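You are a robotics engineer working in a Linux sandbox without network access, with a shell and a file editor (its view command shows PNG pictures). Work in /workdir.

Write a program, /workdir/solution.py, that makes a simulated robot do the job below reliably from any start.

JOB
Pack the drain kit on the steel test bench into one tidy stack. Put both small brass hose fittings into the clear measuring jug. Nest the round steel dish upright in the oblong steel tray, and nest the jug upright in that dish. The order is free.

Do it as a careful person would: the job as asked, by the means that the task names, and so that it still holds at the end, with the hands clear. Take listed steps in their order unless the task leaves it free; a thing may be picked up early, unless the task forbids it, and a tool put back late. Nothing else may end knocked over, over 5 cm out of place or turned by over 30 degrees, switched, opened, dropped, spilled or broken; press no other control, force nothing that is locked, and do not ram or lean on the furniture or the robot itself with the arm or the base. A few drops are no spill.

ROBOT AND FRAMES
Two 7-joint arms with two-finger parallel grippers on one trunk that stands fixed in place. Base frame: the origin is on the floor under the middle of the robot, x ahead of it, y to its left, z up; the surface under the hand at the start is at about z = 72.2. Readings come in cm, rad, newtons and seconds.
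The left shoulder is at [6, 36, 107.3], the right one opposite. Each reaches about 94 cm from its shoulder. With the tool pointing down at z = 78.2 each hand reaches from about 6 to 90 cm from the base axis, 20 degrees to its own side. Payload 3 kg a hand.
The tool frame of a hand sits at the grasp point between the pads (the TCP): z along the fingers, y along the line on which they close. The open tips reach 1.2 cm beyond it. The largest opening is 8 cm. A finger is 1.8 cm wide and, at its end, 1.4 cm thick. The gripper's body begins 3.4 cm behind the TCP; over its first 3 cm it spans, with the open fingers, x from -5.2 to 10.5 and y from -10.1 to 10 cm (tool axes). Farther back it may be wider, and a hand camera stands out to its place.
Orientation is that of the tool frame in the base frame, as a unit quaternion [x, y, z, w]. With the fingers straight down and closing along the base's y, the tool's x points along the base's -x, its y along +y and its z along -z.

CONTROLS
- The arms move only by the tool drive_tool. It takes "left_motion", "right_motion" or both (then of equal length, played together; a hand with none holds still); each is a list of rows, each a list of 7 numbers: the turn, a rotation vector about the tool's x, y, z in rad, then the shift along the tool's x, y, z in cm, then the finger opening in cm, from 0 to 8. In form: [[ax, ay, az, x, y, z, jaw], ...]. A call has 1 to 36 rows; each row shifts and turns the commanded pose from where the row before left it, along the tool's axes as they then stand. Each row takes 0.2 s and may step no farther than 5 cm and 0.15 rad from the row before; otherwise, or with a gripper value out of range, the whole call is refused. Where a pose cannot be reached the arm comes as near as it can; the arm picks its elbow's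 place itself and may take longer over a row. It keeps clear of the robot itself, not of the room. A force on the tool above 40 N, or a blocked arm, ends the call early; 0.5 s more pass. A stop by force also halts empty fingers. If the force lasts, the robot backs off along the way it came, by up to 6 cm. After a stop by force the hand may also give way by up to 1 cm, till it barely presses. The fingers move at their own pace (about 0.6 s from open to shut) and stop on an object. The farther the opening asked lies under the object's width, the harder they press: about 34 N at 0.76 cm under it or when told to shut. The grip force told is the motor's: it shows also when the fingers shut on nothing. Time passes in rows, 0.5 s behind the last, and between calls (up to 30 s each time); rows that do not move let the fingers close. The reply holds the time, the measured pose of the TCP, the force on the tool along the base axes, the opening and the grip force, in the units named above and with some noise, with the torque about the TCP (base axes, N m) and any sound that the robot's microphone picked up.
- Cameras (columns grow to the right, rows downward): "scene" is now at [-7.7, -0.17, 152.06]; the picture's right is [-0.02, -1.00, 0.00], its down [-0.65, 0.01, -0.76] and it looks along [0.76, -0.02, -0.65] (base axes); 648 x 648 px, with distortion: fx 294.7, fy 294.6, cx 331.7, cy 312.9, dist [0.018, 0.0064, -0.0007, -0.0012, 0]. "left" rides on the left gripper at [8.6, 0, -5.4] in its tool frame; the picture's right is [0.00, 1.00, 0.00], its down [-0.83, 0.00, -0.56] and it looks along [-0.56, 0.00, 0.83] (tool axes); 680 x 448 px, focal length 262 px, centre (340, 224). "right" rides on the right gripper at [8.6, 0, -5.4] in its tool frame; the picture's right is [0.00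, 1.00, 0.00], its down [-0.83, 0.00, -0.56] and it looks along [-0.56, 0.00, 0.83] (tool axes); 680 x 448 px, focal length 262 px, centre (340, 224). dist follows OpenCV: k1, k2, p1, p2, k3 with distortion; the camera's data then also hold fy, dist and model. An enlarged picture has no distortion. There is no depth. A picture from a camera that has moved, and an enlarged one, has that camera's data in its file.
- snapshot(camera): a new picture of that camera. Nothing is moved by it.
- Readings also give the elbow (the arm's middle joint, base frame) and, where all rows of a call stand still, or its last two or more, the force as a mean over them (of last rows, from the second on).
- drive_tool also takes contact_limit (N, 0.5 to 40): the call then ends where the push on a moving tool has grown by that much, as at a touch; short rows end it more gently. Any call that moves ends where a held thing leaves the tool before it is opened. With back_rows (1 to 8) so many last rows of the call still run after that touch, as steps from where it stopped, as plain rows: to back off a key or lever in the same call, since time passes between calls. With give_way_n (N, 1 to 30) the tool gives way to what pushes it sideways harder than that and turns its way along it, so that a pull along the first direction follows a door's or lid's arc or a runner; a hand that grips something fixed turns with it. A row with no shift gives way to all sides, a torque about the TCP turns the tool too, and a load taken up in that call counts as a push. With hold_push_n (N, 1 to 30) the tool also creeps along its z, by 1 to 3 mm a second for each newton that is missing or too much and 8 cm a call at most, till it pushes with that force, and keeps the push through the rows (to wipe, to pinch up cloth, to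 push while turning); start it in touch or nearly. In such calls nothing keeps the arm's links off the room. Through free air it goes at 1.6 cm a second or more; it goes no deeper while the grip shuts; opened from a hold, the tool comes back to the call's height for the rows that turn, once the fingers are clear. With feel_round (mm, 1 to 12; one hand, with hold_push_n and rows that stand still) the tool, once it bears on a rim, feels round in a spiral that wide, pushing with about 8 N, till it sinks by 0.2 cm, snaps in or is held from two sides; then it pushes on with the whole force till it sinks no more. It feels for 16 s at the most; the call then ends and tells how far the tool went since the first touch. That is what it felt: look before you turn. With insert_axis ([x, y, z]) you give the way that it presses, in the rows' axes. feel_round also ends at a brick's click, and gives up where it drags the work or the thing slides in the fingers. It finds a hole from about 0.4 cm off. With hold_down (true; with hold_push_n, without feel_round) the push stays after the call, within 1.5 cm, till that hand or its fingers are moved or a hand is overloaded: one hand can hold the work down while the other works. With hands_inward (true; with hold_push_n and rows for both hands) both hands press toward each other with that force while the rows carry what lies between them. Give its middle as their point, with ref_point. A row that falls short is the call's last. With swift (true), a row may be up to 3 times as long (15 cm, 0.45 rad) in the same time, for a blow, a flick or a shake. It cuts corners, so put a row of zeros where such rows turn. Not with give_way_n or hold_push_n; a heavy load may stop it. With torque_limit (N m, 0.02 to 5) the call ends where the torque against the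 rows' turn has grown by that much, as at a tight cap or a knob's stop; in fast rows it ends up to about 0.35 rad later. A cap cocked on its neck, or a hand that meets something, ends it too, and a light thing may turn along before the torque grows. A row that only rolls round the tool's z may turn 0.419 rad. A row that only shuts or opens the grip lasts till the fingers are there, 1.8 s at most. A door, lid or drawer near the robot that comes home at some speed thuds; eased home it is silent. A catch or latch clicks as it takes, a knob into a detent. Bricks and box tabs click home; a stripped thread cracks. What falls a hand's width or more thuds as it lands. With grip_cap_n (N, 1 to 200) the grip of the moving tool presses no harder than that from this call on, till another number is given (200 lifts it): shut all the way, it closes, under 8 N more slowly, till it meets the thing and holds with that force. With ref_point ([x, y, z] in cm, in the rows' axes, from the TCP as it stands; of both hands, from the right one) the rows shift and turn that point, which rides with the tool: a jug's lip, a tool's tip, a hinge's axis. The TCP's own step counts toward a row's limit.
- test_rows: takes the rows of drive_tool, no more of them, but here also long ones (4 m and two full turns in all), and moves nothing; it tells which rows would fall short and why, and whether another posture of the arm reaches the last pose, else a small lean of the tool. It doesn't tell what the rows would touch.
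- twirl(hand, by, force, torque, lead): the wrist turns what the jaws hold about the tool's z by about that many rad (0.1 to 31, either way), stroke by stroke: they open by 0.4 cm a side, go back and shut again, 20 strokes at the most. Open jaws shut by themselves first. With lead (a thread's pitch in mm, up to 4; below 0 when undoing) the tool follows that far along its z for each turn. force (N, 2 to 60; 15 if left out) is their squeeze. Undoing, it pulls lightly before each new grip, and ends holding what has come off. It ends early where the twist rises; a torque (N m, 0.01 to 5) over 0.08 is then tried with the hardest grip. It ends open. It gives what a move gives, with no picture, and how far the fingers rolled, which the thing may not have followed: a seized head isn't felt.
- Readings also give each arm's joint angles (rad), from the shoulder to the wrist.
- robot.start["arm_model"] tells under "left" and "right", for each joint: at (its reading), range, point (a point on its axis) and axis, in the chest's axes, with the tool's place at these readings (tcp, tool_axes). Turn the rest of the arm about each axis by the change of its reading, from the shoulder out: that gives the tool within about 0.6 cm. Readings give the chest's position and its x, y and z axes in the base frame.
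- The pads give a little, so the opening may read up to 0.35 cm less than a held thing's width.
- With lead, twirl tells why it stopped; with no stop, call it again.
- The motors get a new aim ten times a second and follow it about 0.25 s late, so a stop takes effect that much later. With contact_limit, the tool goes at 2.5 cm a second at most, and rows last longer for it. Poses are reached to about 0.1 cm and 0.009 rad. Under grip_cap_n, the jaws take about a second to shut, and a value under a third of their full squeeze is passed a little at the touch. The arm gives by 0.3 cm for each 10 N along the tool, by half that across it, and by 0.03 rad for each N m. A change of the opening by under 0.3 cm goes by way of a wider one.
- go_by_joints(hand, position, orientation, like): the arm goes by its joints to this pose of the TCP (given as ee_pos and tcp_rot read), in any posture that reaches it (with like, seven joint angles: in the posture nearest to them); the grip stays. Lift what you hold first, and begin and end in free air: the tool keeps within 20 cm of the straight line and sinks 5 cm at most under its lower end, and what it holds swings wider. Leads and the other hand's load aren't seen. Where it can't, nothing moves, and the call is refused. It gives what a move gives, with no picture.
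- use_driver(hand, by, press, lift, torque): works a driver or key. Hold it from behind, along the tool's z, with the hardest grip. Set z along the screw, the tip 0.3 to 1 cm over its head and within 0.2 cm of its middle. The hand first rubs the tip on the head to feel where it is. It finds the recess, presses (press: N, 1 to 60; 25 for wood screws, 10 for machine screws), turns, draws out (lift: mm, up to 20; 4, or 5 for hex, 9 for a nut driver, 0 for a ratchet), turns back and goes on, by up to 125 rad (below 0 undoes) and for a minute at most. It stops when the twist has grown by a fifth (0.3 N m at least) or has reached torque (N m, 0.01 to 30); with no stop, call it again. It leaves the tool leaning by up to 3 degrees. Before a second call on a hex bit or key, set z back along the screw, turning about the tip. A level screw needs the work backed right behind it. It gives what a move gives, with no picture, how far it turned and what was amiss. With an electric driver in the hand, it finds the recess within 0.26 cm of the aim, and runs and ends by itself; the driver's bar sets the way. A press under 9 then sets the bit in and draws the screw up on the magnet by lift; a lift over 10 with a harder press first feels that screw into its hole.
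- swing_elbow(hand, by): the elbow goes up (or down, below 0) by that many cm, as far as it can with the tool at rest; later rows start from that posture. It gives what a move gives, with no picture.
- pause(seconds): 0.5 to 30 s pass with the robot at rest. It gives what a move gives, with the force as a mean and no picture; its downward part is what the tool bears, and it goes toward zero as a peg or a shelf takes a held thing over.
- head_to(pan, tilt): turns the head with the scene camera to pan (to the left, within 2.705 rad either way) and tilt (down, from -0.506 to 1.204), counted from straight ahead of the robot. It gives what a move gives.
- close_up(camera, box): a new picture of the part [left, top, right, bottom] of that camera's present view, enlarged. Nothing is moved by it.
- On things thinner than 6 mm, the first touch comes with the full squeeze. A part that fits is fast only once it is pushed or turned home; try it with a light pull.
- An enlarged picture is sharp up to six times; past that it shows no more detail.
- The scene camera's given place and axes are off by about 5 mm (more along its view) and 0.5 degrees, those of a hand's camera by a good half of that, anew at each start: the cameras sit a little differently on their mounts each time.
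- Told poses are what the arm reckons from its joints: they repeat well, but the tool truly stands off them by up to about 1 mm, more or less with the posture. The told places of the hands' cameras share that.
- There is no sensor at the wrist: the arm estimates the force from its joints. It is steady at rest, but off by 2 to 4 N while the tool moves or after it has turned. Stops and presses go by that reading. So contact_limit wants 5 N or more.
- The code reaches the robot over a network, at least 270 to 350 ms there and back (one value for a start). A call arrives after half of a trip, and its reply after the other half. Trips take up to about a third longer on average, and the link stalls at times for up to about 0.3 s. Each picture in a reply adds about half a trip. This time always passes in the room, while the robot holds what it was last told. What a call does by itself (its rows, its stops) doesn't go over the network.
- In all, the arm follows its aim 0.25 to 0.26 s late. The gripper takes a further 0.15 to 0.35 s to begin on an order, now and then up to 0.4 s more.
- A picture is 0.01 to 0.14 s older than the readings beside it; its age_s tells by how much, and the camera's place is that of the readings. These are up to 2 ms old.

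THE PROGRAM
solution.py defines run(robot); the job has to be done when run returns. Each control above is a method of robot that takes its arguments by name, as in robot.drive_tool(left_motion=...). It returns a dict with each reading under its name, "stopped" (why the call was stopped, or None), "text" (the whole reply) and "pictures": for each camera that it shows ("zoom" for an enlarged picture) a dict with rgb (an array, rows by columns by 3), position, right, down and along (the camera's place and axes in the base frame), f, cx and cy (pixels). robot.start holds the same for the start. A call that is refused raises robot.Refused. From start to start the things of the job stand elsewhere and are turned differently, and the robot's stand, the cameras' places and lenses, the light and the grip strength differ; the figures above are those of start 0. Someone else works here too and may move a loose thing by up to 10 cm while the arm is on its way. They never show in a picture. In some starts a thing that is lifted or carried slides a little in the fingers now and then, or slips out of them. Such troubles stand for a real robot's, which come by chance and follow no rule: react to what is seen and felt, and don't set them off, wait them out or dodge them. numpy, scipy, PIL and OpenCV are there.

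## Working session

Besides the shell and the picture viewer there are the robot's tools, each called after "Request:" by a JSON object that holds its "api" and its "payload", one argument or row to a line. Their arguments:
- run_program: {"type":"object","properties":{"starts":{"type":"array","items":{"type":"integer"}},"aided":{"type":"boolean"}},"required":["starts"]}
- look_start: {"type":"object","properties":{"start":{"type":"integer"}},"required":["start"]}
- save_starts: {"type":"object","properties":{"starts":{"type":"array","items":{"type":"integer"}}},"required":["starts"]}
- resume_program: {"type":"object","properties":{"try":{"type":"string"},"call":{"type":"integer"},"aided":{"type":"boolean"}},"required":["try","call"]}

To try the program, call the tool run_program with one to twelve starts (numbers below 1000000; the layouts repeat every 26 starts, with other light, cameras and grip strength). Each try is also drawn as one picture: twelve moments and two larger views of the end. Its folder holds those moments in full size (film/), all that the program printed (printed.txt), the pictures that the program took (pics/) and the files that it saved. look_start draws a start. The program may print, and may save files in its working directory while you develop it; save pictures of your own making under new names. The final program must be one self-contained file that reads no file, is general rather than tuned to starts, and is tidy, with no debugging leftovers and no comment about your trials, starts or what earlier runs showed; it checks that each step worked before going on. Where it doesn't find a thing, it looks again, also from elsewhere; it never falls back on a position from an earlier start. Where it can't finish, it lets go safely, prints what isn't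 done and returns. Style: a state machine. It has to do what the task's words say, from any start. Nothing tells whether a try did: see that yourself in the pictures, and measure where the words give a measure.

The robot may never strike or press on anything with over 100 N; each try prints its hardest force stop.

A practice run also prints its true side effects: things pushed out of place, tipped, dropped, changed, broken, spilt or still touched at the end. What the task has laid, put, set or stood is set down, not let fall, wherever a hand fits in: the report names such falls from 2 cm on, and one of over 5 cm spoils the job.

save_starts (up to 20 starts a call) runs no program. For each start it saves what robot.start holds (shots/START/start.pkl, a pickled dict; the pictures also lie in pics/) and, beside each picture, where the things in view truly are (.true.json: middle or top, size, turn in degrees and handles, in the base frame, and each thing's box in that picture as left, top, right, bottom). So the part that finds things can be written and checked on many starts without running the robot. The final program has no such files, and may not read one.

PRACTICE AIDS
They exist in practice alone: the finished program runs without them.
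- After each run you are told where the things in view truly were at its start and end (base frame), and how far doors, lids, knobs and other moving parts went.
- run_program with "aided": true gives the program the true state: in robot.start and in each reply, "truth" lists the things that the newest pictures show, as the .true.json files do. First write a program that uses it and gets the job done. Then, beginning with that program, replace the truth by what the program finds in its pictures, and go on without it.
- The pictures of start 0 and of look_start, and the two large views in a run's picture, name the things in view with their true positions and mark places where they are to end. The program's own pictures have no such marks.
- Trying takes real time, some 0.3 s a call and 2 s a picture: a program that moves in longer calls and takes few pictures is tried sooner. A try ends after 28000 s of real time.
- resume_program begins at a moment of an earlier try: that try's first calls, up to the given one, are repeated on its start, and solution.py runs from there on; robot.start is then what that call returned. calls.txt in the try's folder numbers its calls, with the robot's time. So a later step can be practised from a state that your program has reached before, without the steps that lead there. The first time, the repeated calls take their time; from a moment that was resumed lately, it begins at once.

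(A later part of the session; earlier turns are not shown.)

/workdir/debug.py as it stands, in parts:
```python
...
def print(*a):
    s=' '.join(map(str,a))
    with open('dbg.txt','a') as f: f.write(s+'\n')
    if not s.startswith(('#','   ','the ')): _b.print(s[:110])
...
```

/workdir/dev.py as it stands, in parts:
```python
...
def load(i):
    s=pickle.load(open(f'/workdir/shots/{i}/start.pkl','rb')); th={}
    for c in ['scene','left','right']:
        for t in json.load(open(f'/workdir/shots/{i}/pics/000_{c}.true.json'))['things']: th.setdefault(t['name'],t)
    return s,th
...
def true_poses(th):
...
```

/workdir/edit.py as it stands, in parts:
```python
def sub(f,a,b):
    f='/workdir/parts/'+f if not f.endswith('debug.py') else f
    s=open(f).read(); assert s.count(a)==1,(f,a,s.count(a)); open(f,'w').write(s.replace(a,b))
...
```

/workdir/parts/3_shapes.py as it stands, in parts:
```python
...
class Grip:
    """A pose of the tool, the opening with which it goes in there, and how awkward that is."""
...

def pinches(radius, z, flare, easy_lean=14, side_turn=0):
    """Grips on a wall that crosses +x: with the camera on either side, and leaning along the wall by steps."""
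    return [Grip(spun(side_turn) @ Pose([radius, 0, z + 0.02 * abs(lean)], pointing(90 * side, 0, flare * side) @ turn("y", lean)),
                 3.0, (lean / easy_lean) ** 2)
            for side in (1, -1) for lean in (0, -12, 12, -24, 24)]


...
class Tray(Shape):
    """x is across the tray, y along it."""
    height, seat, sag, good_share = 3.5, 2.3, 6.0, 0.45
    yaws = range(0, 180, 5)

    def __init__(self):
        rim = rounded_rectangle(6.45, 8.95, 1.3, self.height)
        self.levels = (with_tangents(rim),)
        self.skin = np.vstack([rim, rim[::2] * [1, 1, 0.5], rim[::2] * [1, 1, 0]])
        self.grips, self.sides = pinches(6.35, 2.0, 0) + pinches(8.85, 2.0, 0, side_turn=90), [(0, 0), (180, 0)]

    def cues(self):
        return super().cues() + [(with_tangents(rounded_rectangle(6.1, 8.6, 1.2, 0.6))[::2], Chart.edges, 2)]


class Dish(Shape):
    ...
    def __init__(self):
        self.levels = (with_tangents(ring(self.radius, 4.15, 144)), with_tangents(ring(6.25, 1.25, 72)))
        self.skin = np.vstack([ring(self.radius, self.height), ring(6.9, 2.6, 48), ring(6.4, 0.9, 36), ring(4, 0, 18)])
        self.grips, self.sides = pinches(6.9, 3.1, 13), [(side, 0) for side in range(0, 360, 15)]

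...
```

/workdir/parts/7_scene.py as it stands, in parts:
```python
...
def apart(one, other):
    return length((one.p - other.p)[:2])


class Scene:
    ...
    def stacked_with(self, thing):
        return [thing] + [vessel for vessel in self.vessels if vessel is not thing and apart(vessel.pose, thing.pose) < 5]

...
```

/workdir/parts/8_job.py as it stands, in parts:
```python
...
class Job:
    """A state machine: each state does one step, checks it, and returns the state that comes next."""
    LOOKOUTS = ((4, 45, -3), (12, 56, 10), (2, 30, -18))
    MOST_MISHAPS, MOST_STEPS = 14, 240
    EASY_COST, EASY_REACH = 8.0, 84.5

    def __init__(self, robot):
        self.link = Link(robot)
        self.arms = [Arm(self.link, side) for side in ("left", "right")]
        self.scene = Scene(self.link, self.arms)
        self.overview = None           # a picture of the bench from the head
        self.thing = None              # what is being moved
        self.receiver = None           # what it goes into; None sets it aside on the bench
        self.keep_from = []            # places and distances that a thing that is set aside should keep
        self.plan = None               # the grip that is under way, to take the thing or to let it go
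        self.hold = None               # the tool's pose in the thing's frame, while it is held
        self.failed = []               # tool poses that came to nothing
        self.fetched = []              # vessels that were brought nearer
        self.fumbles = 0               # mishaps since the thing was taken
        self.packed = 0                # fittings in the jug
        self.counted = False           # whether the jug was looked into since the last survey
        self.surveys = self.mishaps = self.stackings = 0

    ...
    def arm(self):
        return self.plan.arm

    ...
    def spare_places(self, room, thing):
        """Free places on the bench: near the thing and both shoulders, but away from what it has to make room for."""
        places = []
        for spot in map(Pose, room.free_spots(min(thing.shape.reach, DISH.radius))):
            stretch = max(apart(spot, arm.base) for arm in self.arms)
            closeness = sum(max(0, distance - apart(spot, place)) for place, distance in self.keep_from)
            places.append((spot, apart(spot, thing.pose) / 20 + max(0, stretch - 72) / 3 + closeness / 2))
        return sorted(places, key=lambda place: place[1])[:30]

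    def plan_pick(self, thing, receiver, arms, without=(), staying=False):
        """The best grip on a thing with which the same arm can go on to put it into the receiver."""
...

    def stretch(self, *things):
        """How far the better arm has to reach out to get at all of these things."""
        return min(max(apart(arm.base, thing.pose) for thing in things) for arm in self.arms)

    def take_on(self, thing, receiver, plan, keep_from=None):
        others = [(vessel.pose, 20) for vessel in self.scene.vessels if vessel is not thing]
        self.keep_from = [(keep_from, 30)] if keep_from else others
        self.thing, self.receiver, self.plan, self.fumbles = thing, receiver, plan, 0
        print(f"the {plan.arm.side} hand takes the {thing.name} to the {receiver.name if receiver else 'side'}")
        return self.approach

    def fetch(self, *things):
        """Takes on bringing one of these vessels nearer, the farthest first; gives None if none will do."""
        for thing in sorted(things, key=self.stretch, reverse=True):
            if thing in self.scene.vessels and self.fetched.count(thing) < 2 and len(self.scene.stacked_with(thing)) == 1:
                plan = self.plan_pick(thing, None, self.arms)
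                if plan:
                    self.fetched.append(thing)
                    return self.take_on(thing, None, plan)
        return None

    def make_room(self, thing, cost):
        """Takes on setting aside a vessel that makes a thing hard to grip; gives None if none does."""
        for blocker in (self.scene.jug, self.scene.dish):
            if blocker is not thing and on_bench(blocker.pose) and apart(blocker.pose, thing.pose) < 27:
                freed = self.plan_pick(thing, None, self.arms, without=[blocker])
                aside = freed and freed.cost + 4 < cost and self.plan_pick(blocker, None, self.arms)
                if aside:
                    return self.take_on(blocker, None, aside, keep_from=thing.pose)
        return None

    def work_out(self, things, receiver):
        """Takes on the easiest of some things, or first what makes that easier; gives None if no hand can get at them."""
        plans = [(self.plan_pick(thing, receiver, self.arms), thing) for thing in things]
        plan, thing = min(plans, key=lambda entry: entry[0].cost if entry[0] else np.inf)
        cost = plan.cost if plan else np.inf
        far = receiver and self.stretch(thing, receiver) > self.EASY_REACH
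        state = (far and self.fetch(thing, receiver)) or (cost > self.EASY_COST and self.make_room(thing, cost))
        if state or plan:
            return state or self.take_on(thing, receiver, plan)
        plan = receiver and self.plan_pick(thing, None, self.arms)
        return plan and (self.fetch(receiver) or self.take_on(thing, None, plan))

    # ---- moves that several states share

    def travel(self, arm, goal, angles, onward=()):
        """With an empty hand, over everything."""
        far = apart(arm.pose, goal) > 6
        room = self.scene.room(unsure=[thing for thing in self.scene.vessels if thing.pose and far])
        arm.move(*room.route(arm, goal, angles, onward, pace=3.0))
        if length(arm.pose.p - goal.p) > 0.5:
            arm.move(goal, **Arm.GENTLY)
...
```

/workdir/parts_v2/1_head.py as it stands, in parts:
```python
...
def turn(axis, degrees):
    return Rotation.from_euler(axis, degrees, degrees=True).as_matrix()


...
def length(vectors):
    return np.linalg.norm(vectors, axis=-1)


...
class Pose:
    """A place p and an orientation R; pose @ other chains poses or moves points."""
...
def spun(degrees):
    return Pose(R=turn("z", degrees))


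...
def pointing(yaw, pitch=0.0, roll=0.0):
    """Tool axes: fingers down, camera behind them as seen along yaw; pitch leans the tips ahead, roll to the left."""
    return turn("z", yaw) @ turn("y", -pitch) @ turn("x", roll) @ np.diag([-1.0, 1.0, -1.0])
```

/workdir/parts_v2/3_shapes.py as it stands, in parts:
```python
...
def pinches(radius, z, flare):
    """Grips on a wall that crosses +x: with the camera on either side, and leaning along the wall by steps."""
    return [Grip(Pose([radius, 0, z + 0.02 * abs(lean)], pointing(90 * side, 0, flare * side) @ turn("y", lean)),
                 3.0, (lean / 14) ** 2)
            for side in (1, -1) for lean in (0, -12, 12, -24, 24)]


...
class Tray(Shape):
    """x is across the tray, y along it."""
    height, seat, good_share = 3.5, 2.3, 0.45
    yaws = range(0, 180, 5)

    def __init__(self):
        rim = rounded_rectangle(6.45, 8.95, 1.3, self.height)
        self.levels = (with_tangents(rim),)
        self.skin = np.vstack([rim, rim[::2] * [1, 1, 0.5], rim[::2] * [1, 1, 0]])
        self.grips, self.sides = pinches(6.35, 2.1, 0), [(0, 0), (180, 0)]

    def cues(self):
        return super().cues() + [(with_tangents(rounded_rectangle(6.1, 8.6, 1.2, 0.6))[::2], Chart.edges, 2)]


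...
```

```bash
cd /workdir && ls runs | tail -30 && cat runs/029_start2/dbg.txt | cut -c1-170 && cat t10.py
```

```text
021_start20
021_start21
021_start22
021_start23
021_start24
021_start25
022_start0
023_start0
024_start0
024_start7
025_start1
025_start16
025_start2
025_start23
025_start3
025_start4
026_start3
027_start23
028_start10
028_start11
028_start2
028_start23
028_start24
028_start3
028_start5
028_start6
028_start8
028_start9
029_start2
029_start24
#0 t0 first_look [array([ 0.03,  0.41, -0.12]), array([ 0.28,  0.09, -0.37])]
   #0 bench sh 0.32 seen 2.15 [ 55.89 -14.28  72.2 ] y0 t0.0
#0 t0 survey 
   #6 bench sh 0.58 seen 1.48 [ 55.81 -14.18  72.2 ] y0 t0.0
   #7 confirm dish True sh 0.91 seen 0.63 [66.71 31.79 72.2 ] y0 t0.0 err [-0.19  0.09  0.  ] truetilt 0
   #8 confirm tray True sh 0.76 seen 1.00 [91.45 22.16 72.2 ] y175 t0.0 err [-0.05  0.26  0.  ] truetilt 0 dyaw -0.1
   #9 confirm jug True sh 0.66 seen 0.70 [67.   -6.75 72.2 ] y179 t0.0 err [-0.2   0.45  0.  ] truetilt 0 dyaw 2.1
   fittings [(array([62.54, 14.83]), 'union err [-0.16  0.13] dyaw 3 tilt 0'), (array([ 65.78, -37.08]), 'nipple err [-0.22  0.02] dyaw -16 tilt 0')] doubtful 0 clutter 5
#9 t14 choose 
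the left hand takes the fitting to the jug
#9 t14 approach left cost 0.0 [62.54 14.83 74.  ] lean 0 yaw -150 jaw 5.2 j5 -0.0
   #15 fitting U sh 0.57 seen 1.00 [62.97 14.97] union err [0.27 0.27] dyaw -1 tilt 0
#15 t41 close_in gap 5.22 F [ 1.1 -1.   0.6] at [62.56 14.84 88.04]
   #18 fitting U sh 0.58 seen 1.00 [62.95 14.9 ] union err [0.25 0.2 ] dyaw -1 tilt 0
#18 t49 grasp left cost 0.2 [62.95 14.9  74.09] lean 10 yaw -154 jaw 5.2 j5 -0.2
#20 t55 lift gap 3.37 F [-0.9  0.4  0.6] at [62.92 14.91 74.06]
#21 t57 carry left cost 0.0 [67.   -6.75 84.3 ] lean 0 yaw -79 jaw 4.6 j5 -0.0
   #24 confirm jug True sh 0.58 seen 0.81 [67.25 -6.91 72.2 ] y178 t0.0 err [0.05 0.29 0.  ] truetilt 0 dyaw 1.0
#24 t63 drop_in left cost 0.0 [67.25 -6.91 84.3 ] lean 0 yaw -79 jaw 4.6 j5 -0.0
   #28 in jug 1 area 11.5 mid [-0.25  0.94] true [array([-0.33,  0.89]), array([ 0.14, 29.92])]
#28 t72 choose gap 4.55 F [-1.9 -1.1 -2.2] at [67.24 -6.92 98.31]
the right hand takes the fitting to the jug
#28 t72 approach right cost 10.3 [ 64.57 -36.27  74.93] lean 51 yaw -140 jaw 8.0 j5 2.3
   #36 fitting N sh 0.47 seen 1.00 [ 65.93 -36.81] nipple err [-0.07  0.29] dyaw 0 tilt 0
#36 t98 close_in gap 7.99 F [ 0.8 -0.1  1.7] at [ 57.54 -39.54  81.29]
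   #39 fitting N sh 0.47 seen 1.00 [ 65.92 -36.84] nipple err [-0.08  0.26] dyaw -0 tilt 0
#39 t109 grasp right cost 10.6 [ 64.77 -35.94  75.33] lean 61 yaw -144 jaw 8.0 j5 2.5
   #41 MOVED brass hose nipple [66.0, -37.1, 73.9] -> [65.5, -35.8, 74.0] tilt 2
#41 t115 lift gap 2.96 F [-0.1 -0.6 -0.9] at [ 64.75 -35.92  75.4 ]
#42 t118 carry right cost 0.0 [67.25 -6.91 84.3 ] lean 0 yaw 71 jaw 4.6 j5 -0.0
   #46 confirm jug True sh 0.61 seen 0.95 [67.22 -6.97 72.2 ] y174 t0.0 err [0.02 0.23 0.  ] truetilt 0 dyaw -2.6
#46 t133 drop_in right cost 0.0 [67.22 -6.97 84.3 ] lean 0 yaw 70 jaw 4.6 j5 -0.0
   #50 in jug 2 area 16.7 mid [-0.24 -0.39] true [array([-0.33,  1.27]), array([-0.26, -2.44])]
#50 t143 choose gap 4.62 F [ 0.8  0.6 -2.2] at [67.17 -6.93 98.32]
the left hand takes the dish to the side
#50 t143 approach left cost 0.0 [73.38 33.58 75.3 ] lean 13 yaw -75 jaw 3.0 j5 0.1
   #56 confirm dish True sh 0.67 seen 1.00 [66.89 31.87 72.2 ] y-0 t0.0 err [-0.01  0.17  0.  ] truetilt 0
#56 t160 close_in gap 2.96 F [-2.4  1.2 -0.7] at [76.45 34.32 88.99]
   #58 confirm dish True sh 0.66 seen 0.92 [66.94 31.9  72.2 ] y-0 t0.0 err [0.04 0.2  0.  ] truetilt 0
#58 t167 grasp left cost 0.0 [73.61 33.67 75.3 ] lean 13 yaw -75 jaw 3.0 j5 0.1
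#60 t172 lift gap 0.41 F [-0.5 -1.1  4.3] at [73.59 33.57 75.47]
   #62 in hand dish sh 0.66 seen 0.64 [67.35 32.62 75.42] y-4 t7.4 err [0.08 0.18 0.  ] truetilt 7 gap 0.3
#62 t173 carry left cost 2.2 [67.3  18.75 75.18] lean 20 yaw -31 jaw 1.6 j5 0.3
   #65 in hand dish sh 0.74 seen 0.65 [63.43 13.38 75.39] y41 t0.5 err [0.14 0.2  0.19] truetilt 0 gap 0.3
#65 t180 set_down left cost 1.3 [67.16 18.7  75.18] lean 20 yaw -31 jaw 1.6 j5 0.3
   touch True [-2.2, -1.8, -1.6, -1.2, -1.5, -1.0, -1.2, -1.4, 0.3, 3.9]
#76 t201 release gap 0.3 F [-1.3 -0.4  4.2] at [67.2  18.7  75.24]
   #79 confirm dish True sh 0.71 seen 1.00 [63.19 13.14 72.2 ] y41 t0.0 err [-0.01  0.04  0.  ] truetilt 0
#79 t206 choose gap 1.59 F [-2.4 -0.4 -0.9] at [69.71 22.67 88.26]
the left hand takes the dish to the side
#79 t206 approach left cost 0.0 [69.71 10.88 75.3 ] lean 13 yaw -109 jaw 3.0 j5 0.0
   #83 confirm dish True sh 0.60 seen 1.00 [63.22 13.35 72.2 ] y41 t0.0 err [0.02 0.25 0.  ] truetilt 0
#83 t215 close_in gap 3.0 F [ 0.7 -1.5  0.1] at [72.67  9.86 88.93]
   #85 confirm dish True sh 0.63 seen 0.92 [63.19 13.3  72.2 ] y41 t0.0 err [-0.01  0.2   0.  ] truetilt 0
#85 t222 grasp left cost 0.0 [69.71 11.05 75.3 ] lean 13 yaw -109 jaw 3.0 j5 0.0
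#87 t227 lift gap 0.33 F [-3.  -1.9  3.7] at [69.62 10.96 75.53]
   #89 in hand dish sh 0.59 seen 0.74 [63.42 13.12 75.29] y42 t6.5 err [-0.19 -0.17 -0.22] truetilt 6 gap 0.26
#89 t229 carry left cost 1.2 [69.5 16.4 75.5] lean 20 yaw -65 jaw 1.6 j5 0.2
   #92 in hand dish sh 0.62 seen 0.66 [63.4  13.63 75.53] y85 t0.7 err [0.12 0.14 0.13] truetilt 0 gap 0.26
#92 t234 set_down left cost 1.3 [69.47 16.05 75.29] lean 19 yaw -65 jaw 1.6 j5 0.2
   touch True [-3.9, -3.7, -4.2, -3.7, -3.3, -3.8, -4.0, -5.3, -4.2, -2.8, 0.6]
#104 t256 release gap 0.26 F [-1.2 -1.3  0.8] at [69.45 16.05 75.33]
   #107 confirm dish True sh 0.72 seen 1.00 [63.2  13.35 72.2 ] y85 t0.0 err [0.   0.15 0.  ] truetilt 0
#107 t261 choose gap 1.66 F [-0.4 -0.2 -1.7] at [73.58 17.86 88.37]
the left hand takes the dish to the tray
#107 t261 approach left cost 1.2 [69.67 10.94 75.54] lean 18 yaw 72 jaw 3.0 j5 0.2
   #111 confirm dish True sh 0.73 seen 1.00 [63.34 13.13 72.2 ] y84 t0.0 err [ 0.14 -0.07  0.  ] truetilt 0
#111 t274 close_in gap 2.96 F [-6.2 -4.9 -0.6] at [73.55 12.55 88.97]
   #113 confirm dish True sh 0.66 seen 0.86 [63.33 13.21 72.2 ] y84 t0.0 err [0.13 0.01 0.  ] truetilt 0
#113 t282 grasp left cost 1.2 [69.78 10.78 75.54] lean 18 yaw 72 jaw 3.0 j5 0.2
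#115 t287 lift gap 0.33 F [0.9 2.1 5.5] at [69.8  10.85 75.78]
   #117 in hand dish sh 0.77 seen 0.71 [63.66 12.53 75.43] y88 t6.4 err [ 0.23 -0.    0.12] truetilt 6 gap 0.26
#117 t289 carry left cost 0.5 [88.13 28.04 77.81] lean 23 yaw -151 jaw 1.6 j5 0.3
   #121 in hand dish sh 0.68 seen 0.73 [91.67 22.11 77.64] y-135 t0.4 err [0.18 0.12 0.04] truetilt 0 gap 0.26
   #122 confirm tray True sh 0.61 seen 0.38 [91.8  22.12 72.2 ] y175 t0.0 err [0.3  0.22 0.  ] truetilt 0 dyaw 0.2
#122 t303 perch left cost 0.6 [88.18 28.   77.92] lean 23 yaw -151 jaw 1.6 j5 0.2
   #124 perch sh 0.67/0.68 seen 0.36 rel [-0.03  0.02  6.35] tilt 0.3 true [-0.09 -0.11  6.4 ] tilt 0 cam [ -1.09 -11.14  14.46] trayh 0.03
#126 t312 release gap 0.26 F [ 0.1  0.2 -2.3] at [88.16 28.04 78.07]
   #129 confirm dish True sh 0.73 seen 1.00 [91.93 22.09 74.5 ] y175 t0.5 err [0.32 0.18 0.  ] truetilt 1
#129 t316 choose gap 1.55 F [ 1.6  1.1 -2.8] at [83.5  30.67 91.02]
the right hand takes the jug to the side
#129 t316 approach right cost 0.0 [67.77 -1.4  84.45] lean 4 yaw -6 jaw 3.0 j5 -0.1
   #135 confirm jug True sh 0.65 seen 1.00 [67.13 -6.9  72.2 ] y177 t0.0 err [-0.07  0.2   0.  ] truetilt 0 dyaw 0.4
#135 t338 close_in gap 3.03 F [0.9 0.  0.8] at [67.9  -0.46 98.39]
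   #137 confirm jug True sh 0.63 seen 0.76 [67.1  -6.89 72.2 ] y178 t0.0 err [-0.1   0.21  0.  ] truetilt 0 dyaw 1.2
#137 t344 grasp right cost 0.0 [67.35 -1.3  84.45] lean 4 yaw -3 jaw 3.0 j5 -0.1
#139 t349 lift gap 0.44 F [-0.1 -1.6  0.3] at [67.38 -1.36 84.49]
   #141 in hand jug sh 0.76 seen 0.53 [66.95 -6.74 76.2 ] y176 t1.1 err [-0.25  0.26  0.1 ] truetilt 1 dyaw 0.1 gap 0.44
#141 t351 carry right cost 0.2 [69.97 -0.46 84.34] lean 5 yaw -47 jaw 2.2 j5 -0.0
   #144 in hand jug sh 0.69 seen 0.54 [65.86 -4.24 75.17] y131 t0.8 err [-0.14  0.26  0.07] truetilt 1 dyaw -0.4 gap 0.44
#144 t358 set_down right cost 0.1 [70.01 -0.51 84.45] lean 4 yaw -47 jaw 2.2 j5 -0.0
   touch True [-1.7, -1.2, -1.1, -1.6, -1.9, -1.7, -1.5, -1.5, 0.3]
#154 t378 release gap 0.44 F [ 1.4 -1.   0.4] at [70.04 -0.51 84.5 ]
   #157 confirm jug True sh 0.59 seen 1.00 [65.78 -4.2  72.2 ] y130 t0.0 err [-0.12  0.2   0.  ] truetilt 0 dyaw -0.8
#157 t382 choose gap 2.26 F [ 0.2 -0.3 -1.2] at [70.66  0.29 98.43]
the right hand takes the jug to the side
#157 t382 approach right cost 0.0 [70.06 -0.59 84.45] lean 4 yaw -50 jaw 3.0 j5 -0.0
   #160 confirm jug True sh 0.63 seen 1.00 [65.8 -4.2 72.2] y130 t0.0 err [-0.1  0.2  0. ] truetilt 0 dyaw -0.7
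#160 t389 close_in gap 3.03 F [-0.3 -1.1 -0.7] at [70.8   0.1  98.39]
   #162 confirm jug True sh 0.62 seen 0.87 [65.76 -4.17 72.2 ] y132 t0.0 err [-0.14  0.23  0.  ] truetilt 0 dyaw 1.1
#162 t395 grasp right cost 0.0 [70.03 -0.55 84.45] lean 4 yaw -50 jaw 3.0 j5 -0.0
#164 t400 lift gap 0.44 F [-0.2 -1.5  0.9] at [70.14 -0.56 84.44]
   #166 in hand jug sh 0.75 seen 0.53 [65.87 -4.03 76.21] y129 t0.4 err [-0.13  0.27  0.11] truetilt 0 dyaw -0.6 gap 0.44
#166 t402 carry right cost 0.0 [70.15 -0.65 84.34] lean 4 yaw -49 jaw 2.2 j5 -0.0
   #169 in hand jug sh 0.69 seen 0.54 [65.77 -4.11 75.25] y129 t0.3 err [-0.13  0.19  0.05] truetilt 0 dyaw -1.3 gap 0.44
#169 t408 set_down right cost 0.0 [70.19 -0.67 84.33] lean 5 yaw -49 jaw 2.2 j5 -0.0
   touch True [-2.7, -2.4, -2.6, -2.5, -2.3, -2.4, -2.9, -2.9, -0.8, 2.3]
#180 t429 release gap 0.44 F [ 2.6 -1.7  2.8] at [70.22 -0.69 84.44]
   #183 confirm jug True sh 0.65 seen 1.00 [65.82 -4.2  72.2 ] y129 t0.0 err [-0.08  0.2   0.  ] truetilt 0 dyaw -0.8
#183 t434 choose gap 2.26 F [ 1.7  0.2 -1.6] at [71.08  0.04 98.2 ]
the left hand takes the jug to the dish
#183 t434 approach left cost 1.7 [61.48 -7.74 84.69] lean 13 yaw -52 jaw 3.0 j5 -0.0
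   #189 confirm jug True sh 0.63 seen 1.00 [65.75 -4.14 72.2 ] y128 t0.0 err [-0.15  0.26  0.  ] truetilt 0 dyaw -2.4
#189 t453 close_in gap 2.96 F [ 0.5 -0.3  0.1] at [58.84 -6.06 98.35]
   #191 confirm jug True sh 0.56 seen 0.84 [65.76 -4.16 72.2 ] y126 t0.0 err [-0.14  0.24  0.  ] truetilt 0 dyaw -3.9
#191 t462 grasp left cost 1.7 [61.32 -7.58 84.69] lean 13 yaw -53 jaw 3.0 j5 -0.0
#193 t466 lift gap 0.41 F [-0.4  1.6  1.5] at [61.29 -7.54 84.73]
   #195 in hand jug sh 0.74 seen 0.56 [65.22 -4.02 76.13] y131 t1.7 err [-0.18  0.18  0.13] truetilt 1 dyaw -3.2 gap 0.41
   #196 in jug 2 area 14.5 mid [-0.62 -0.61] true [array([-0.52,  1.24]), array([-0.46, -2.37])]
#196 t468 carry left cost 0.3 [86.85 19.65 88.29] lean 13 yaw -68 jaw 2.2 j5 0.1
   #199 in hand jug sh 0.68 seen 0.57 [91.96 22.1  80.91] y116 t0.2 err [-0.14  0.3   0.11] truetilt 1 dyaw -4.0 gap 0.41
   #200 in jug 2 area 20.2 mid [-0.64 -0.86] true [array([-0.46,  1.34]), array([-0.47, -2.33])]
   #201 confirm dish True sh 0.59 seen 0.93 [91.63 22.19 74.55] y175 t1.2 err [0.02 0.25 0.05] truetilt 1
#201 t478 set_down left cost 0.2 [86.59 19.54 88.39] lean 14 yaw -68 jaw 2.2 j5 0.1
   touch True [-5.2, -5.3, -5.4, -5.2, -5.2, -5.1, -5.4, -4.7, -3.8, -1.9]
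#212 t502 release gap 0.41 F [-2.3 -1.4 -1.5] at [86.54 19.51 88.36]
   #215 confirm dish True sh 0.65 seen 1.00 [91.65 22.17 74.51] y175 t0.5 err [0.03 0.27 0.01] truetilt 1
   #216 confirm jug True sh 0.66 seen 1.00 [91.65 22.1  75.95] y118 t0.4 err [-0.15  0.4   0.05] truetilt 1 dyaw -1.3
#216 t507 choose gap 2.18 F [ 0.5 -0.1 -0.9] at [ 84.26  21.78 101.8 ]
#216 t507 wind_up 
The drain kit is packed.
from dev import *
def world(i):
    V,th=survey(i); tb=true_bench(i); T=true_poses(th)
    things={n:Thing(n,sh,T[n]) for n,sh in(('tray',TRAY),('dish',DISH),('jug',JUG))}
    for n,sh in(('union',UNION),('nipple',NIPPLE)):
        t=th['brass hose '+n]; things[n]=Thing(n,sh,standing(t['centre'],t['yaw']+30))
    cl=find_clutter([V[k].without(*[tb@h for h in BENCH.motor_parts]) for k in('left','right','scene')],tb)
    for n in('union','nipple'): cl=cl[length(cl[:,:2]-things[n].pose.p[:2])>3.5]
    cl=cl[KDTree(tb@BENCH.skin).query(cl)[0]>2.5]
    return tb,cl,things
if __name__=='__main__':
  for i in [int(a) for a in sys.argv[1:]] or range(26):
    tb,cl,things=world(i); s,_=load(i); arms=[Arm(FakeLink(s),h) for h in('left','right')]
    th=things['nipple']; sh=th.shape; del things['union']
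    for nojug in(0,1):
        t0=time.time()
        room=Room(tb,arms,cl,[th],[t for t in things.values() if t is not th and not(nojug and t.name=='jug')])
        G=[Grip(th.pose@spun(a)@g.tool,g.jaw,g.cost+c) for g in sh.grips for a,c in sh.sides]
        o=''
        for arm in arms:
            p=room.cheapest(arm,G)
            if p: o+=f" {arm.side[0]} cost {p.cost:.1f} gap {hand_clearance(p,room.firm):.1f} tilt {180-p.tool.tilt:.0f} dir {heading(p.tool.R[:,2])-tb.yaw:.0f} off {p.tool.p-th.pose.p} jaw {p.jaw:.0f} back {length(p.hover.p-p.tool.p):.0f} j5 {p.angles[4]:.1f} |"
        print(i,nojug,o,round(time.time()-t0,1),flush=True)
```

```bash
cd /workdir && cp -r parts parts_v3 && cat edit.py && cat > e1.py <<'EOF'
from edit import *
J='parts/8_job.py'
sub(J,'''    EASY_COST, EASY_REACH = 8.0, 84.5
''','''    EASY_COST, EASY_REACH = 8.0, 72.0
''')
sub(J,'''        self.fetched = []              # vessels that were brought nearer
''','')
sub(J,'''            stretch = max(apart(spot, arm.base) for arm in self.arms)
            closeness = sum(max(0, distance - apart(spot, place)) for place, distance in self.keep_from)
            places.append((spot, apart(spot, thing.pose) / 20 + max(0, stretch - 72) / 3 + closeness / 2))
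''','''            closeness = sum(max(0, distance - apart(spot, place)) for place, distance in self.keep_from)
            places.append((spot, apart(spot, thing.pose) / 20 + max(0, self.stretch(spot)) / 3 + closeness / 2))
''')
sub(J,'''    def stretch(self, *things):
        """How far the better arm has to reach out to get at all of these things."""
        return min(max(apart(arm.base, thing.pose) for thing in things) for arm in self.arms)
''','''    def stretch(self, place):
        """How far a place lies beyond the easy reach of the farther arm."""
        return max(apart(arm.base, place) for arm in self.arms) - self.EASY_REACH
''')
s=open(J).read()
a=s.index('    def fetch(self'); b=s.index('    def make_room')
s=s[:a]+'''    def fetch(self, *things):
        """Takes on bringing one of these things to where both arms get at it, the farthest first; or gives None."""
        for thing in sorted(things, key=lambda thing: -self.stretch(thing.pose)):
            if self.stretch(thing.pose) > 4 and len(self.scene.stacked_with(thing)) == 1:
                plan = self.plan_pick(thing, None, self.arms)
                if plan:
                    return self.take_on(thing, None, plan)
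        return None

'''+s[b:]
a=s.index('        far = receiver and self.stretch'); b=s.index('    # ---- moves that several')
s=s[:a]+'''        return ((cost > self.EASY_COST and self.make_room(thing, cost))
                or (self.take_on(thing, receiver, plan) if plan else receiver and self.fetch(thing, receiver)))

'''+s[b:]
open(J,'w').write(s)
S='parts/3_shapes.py'
sub(S,'''def pinches(radius, z, flare, easy_lean=14, side_turn=0):''','''def pinches(radius, z, flare, easy_lean):''')
sub(S,'''    return [Grip(spun(side_turn) @ Pose([radius, 0, z + 0.02 * abs(lean)], pointing(90 * side, 0, flare * side) @ turn("y", lean)),''','''    return [Grip(Pose([radius, 0, z + 0.02 * abs(lean)], pointing(90 * side, 0, flare * side) @ turn("y", lean)),''')
sub(S,'''    height, seat, sag, good_share = 3.5, 2.3, 6.0, 0.45''','''    height, seat, good_share = 3.5, 2.3, 0.45''')
sub(S,'''        self.grips, self.sides = pinches(6.35, 2.0, 0) + pinches(8.85, 2.0, 0, side_turn=90), [(0, 0), (180, 0)]
''','')
sub(S,'pinches(6.9, 3.1, 13)','pinches(6.9, 3.1, 13, easy_lean=14)')
EOF
python e1.py && ./build.sh && grep -n "def work_out" -A 12 parts/8_job.py && cat > t38.py <<'EOF'
from dev import *
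for i in range(26):
    s,th=load(i); T=true_poses(th)
    L,R=np.array([6,36.]),np.array([6,-36.])
    f=lambda p:f"({p[0]:.0f},{p[1]:.0f}) {length(p[:2]-L):.0f}/{length(p[:2]-R):.0f}"
    print(i,*[f"{k} {f(v.p)}" for k,v in T.items()],*[f"{n[0]} {f(np.array(th['brass hose '+n]['centre']))}" for n in('union','nipple') if 'brass hose '+n in th],sep=' | ')
EOF
python t38.py
```

```text
def sub(f,a,b):
    f='/workdir/parts/'+f if not f.endswith('debug.py') else f
    s=open(f).read(); assert s.count(a)==1,(f,a,s.count(a)); open(f,'w').write(s.replace(a,b))
def between(f,a,b,new):
    """replace from the start of a up to (not including) b"""
    f='/workdir/parts/'+f if not f.endswith('debug.py') else f
    s=open(f).read(); assert s.count(a)==1,(f,a,s.count(a)); i=s.index(a); j=s.index(b,i+1) if b else len(s)
    open(f,'w').write(s[:i]+new+s[j:])Traceback (most recent call last):
  File "/workdir/e1.py", line 3, in <module>
    sub(J,'''    EASY_COST, EASY_REACH = 8.0, 84.5
    ~~~^^^^^^^^^^^^^^^^^^^^^^^^^^^^^^^^^^^^^^^^^^^
    ''','''    EASY_COST, EASY_REACH = 8.0, 72.0
    ^^^^^^^^^^^^^^^^^^^^^^^^^^^^^^^^^^^^^^^^^^^^
    ''')
    ^^^^
  File "/workdir/edit.py", line 3, in sub
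    s=open(f).read(); assert s.count(a)==1,(f,a,s.count(a)); open(f,'w').write(s.replace(a,b))
      ~~~~^^^
FileNotFoundError: [Errno 2] No such file or directory: '/workdir/parts/parts/8_job.py'
python3.13: can't open file '/workdir/t38.py': [Errno 2] No such file or directory
```

```bash
cd /workdir && sed -i "s#sub(J,#sub('8_job.py',#; s#sub(S,#sub('3_shapes.py',#" e1.py && python e1.py && ./build.sh && grep -n "def work_out" -A 12 parts/8_job.py; cat > t38.py <<'EOF'
from dev import *
for i in range(26):
    s,th=load(i); T=true_poses(th)
    L,R=np.array([6,36.]),np.array([6,-36.])
    f=lambda p:f"({p[0]:.0f},{p[1]:.0f}) {length(p[:2]-L):.0f}/{length(p[:2]-R):.0f}"
    print(i,*[f"{k} {f(v.p)}" for k,v in T.items()],*[f"{n[0]} {f(np.array(th['brass hose '+n]['centre']))}" for n in('union','nipple') if 'brass hose '+n in th],sep=' | ')
EOF
python t38.py
```

```text
1695 solution.py
167:    def work_out(self, things, receiver):
168-        """Takes on the easiest of some things, or first what makes that easier; gives None if no hand can get at them."""
169-        plans = [(self.plan_pick(thing, receiver, self.arms), thing) for thing in things]
170-        plan, thing = min(plans, key=lambda entry: entry[0].cost if entry[0] else np.inf)
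171-        cost = plan.cost if plan else np.inf
172-        return ((cost > self.EASY_COST and self.make_room(thing, cost))
173-                or (self.take_on(thing, receiver, plan) if plan else receiver and self.fetch(thing, receiver)))
174-
175-    # ---- moves that several states share
176-
177-    def travel(self, arm, goal, angles, onward=()):
178-        """With an empty hand, over everything."""
179-        far = apart(arm.pose, goal) > 6
0 | tray (84,17) 80/94 | dish (81,35) 75/103 | jug (57,-9) 68/58 | u (61,14) 59/74 | n (58,-47) 98/54
1 | tray (80,-8) 86/79 | dish (82,13) 80/91 | jug (67,-26) 87/62 | u (65,-5) 72/66 | n (69,-40) 98/63
2 | tray (92,22) 87/103 | dish (67,32) 61/91 | jug (67,-7) 75/68 | u (63,15) 61/76 | n (66,-37) 95/60
3 | tray (59,35) 53/88 | dish (37,34) 31/77 | jug (34,-11) 55/37 | u (34,7) 40/51 | n (42,-37) 81/36
4 | tray (90,3) 91/93 | dish (87,27) 81/102 | jug (62,-27) 85/57 | u (62,-5) 69/64 | n (71,-39) 99/65
5 | tray (66,14) 63/78 | dish (81,39) 75/106 | jug (57,-4) 65/60 | u (51,15) 49/68 | n (58,-26) 81/52
6 | tray (82,16) 78/92 | dish (58,31) 52/85 | jug (52,-11) 65/52 | u (52,15) 51/69 | n (67,-35) 94/61
7 | tray (78,5) 79/83 | dish (75,33) 69/98 | jug (58,-13) 72/57 | u (60,5) 62/67 | n (56,-25) 79/52
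8 | tray (84,0) 86/86 | dish (52,8) 54/64 | jug (52,-20) 72/49 | u (67,-6) 74/68 | n (48,-46) 92/43
9 | tray (84,28) 79/101 | dish (59,42) 53/94 | jug (57,-1) 63/62 | u (60,20) 56/78 | n (55,-36) 88/49
10 | tray (83,14) 80/92 | dish (65,42) 59/98 | jug (60,-11) 72/60 | u (63,9) 63/72 | n (54,-47) 95/49
11 | tray (88,16) 85/97 | dish (57,25) 52/80 | jug (57,-16) 73/54 | u (74,16) 71/85 | n (53,-35) 85/47
12 | tray (85,17) 82/95 | dish (77,40) 71/104 | jug (59,-3) 66/63 | u (73,13) 71/83 | n (60,-20) 78/57
13 | tray (62,34) 56/89 | dish (86,40) 80/110 | jug (61,-11) 72/60 | u (61,22) 57/80 | n (60,-34) 88/54
14 | tray (88,25) 82/102 | dish (67,39) 61/97 | jug (63,-11) 74/63 | u (70,25) 65/88 | n (80,-19) 92/75
15 | tray (85,17) 81/95 | dish (90,34) 84/109 | jug (67,-3) 72/69 | u (70,12) 68/80 | n (62,-32) 88/56
16 | tray (41,63) 44/105 | dish (25,75) 44/113 | jug (46,36) 40/83 | u (33,48) 30/89 | n (75,8) 75/82
17 | tray (81,26) 76/98 | dish (54,39) 49/89 | jug (53,-4) 62/57 | u (53,21) 50/74 | n (50,-38) 86/44
18 | tray (86,26) 80/101 | dish (64,21) 60/81 | jug (62,-8) 72/62 | u (61,7) 62/70 | n (60,-37) 91/54
19 | tray (84,20) 80/96 | dish (59,32) 53/87 | jug (62,-7) 70/63 | u (62,12) 61/74 | n (55,-48) 98/51
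20 | tray (85,12) 82/93 | dish (86,32) 80/105 | jug (63,-14) 76/62 | u (67,14) 65/79 | n (74,-27) 93/69
21 | tray (82,27) 76/98 | dish (55,36) 49/87 | jug (56,-5) 65/59 | u (51,22) 47/74 | n (53,-26) 78/48
22 | tray (80,20) 76/93 | dish (82,38) 76/106 | jug (64,-2) 69/68 | u (62,26) 57/84 | n (69,-29) 91/63
23 | tray (71,15) 69/83 | dish (54,38) 48/89 | jug (46,-15) 65/45 | u (48,7) 51/60 | n (45,-49) 94/41
24 | tray (90,5) 90/94 | dish (76,37) 70/102 | jug (61,-29) 85/55 | u (73,4) 74/78 | n (59,-51) 102/55
25 | tray (82,16) 79/92 | dish (81,40) 75/107 | jug (56,-2) 63/61 | u (56,20) 53/76 | n (65,-23) 84/61
```

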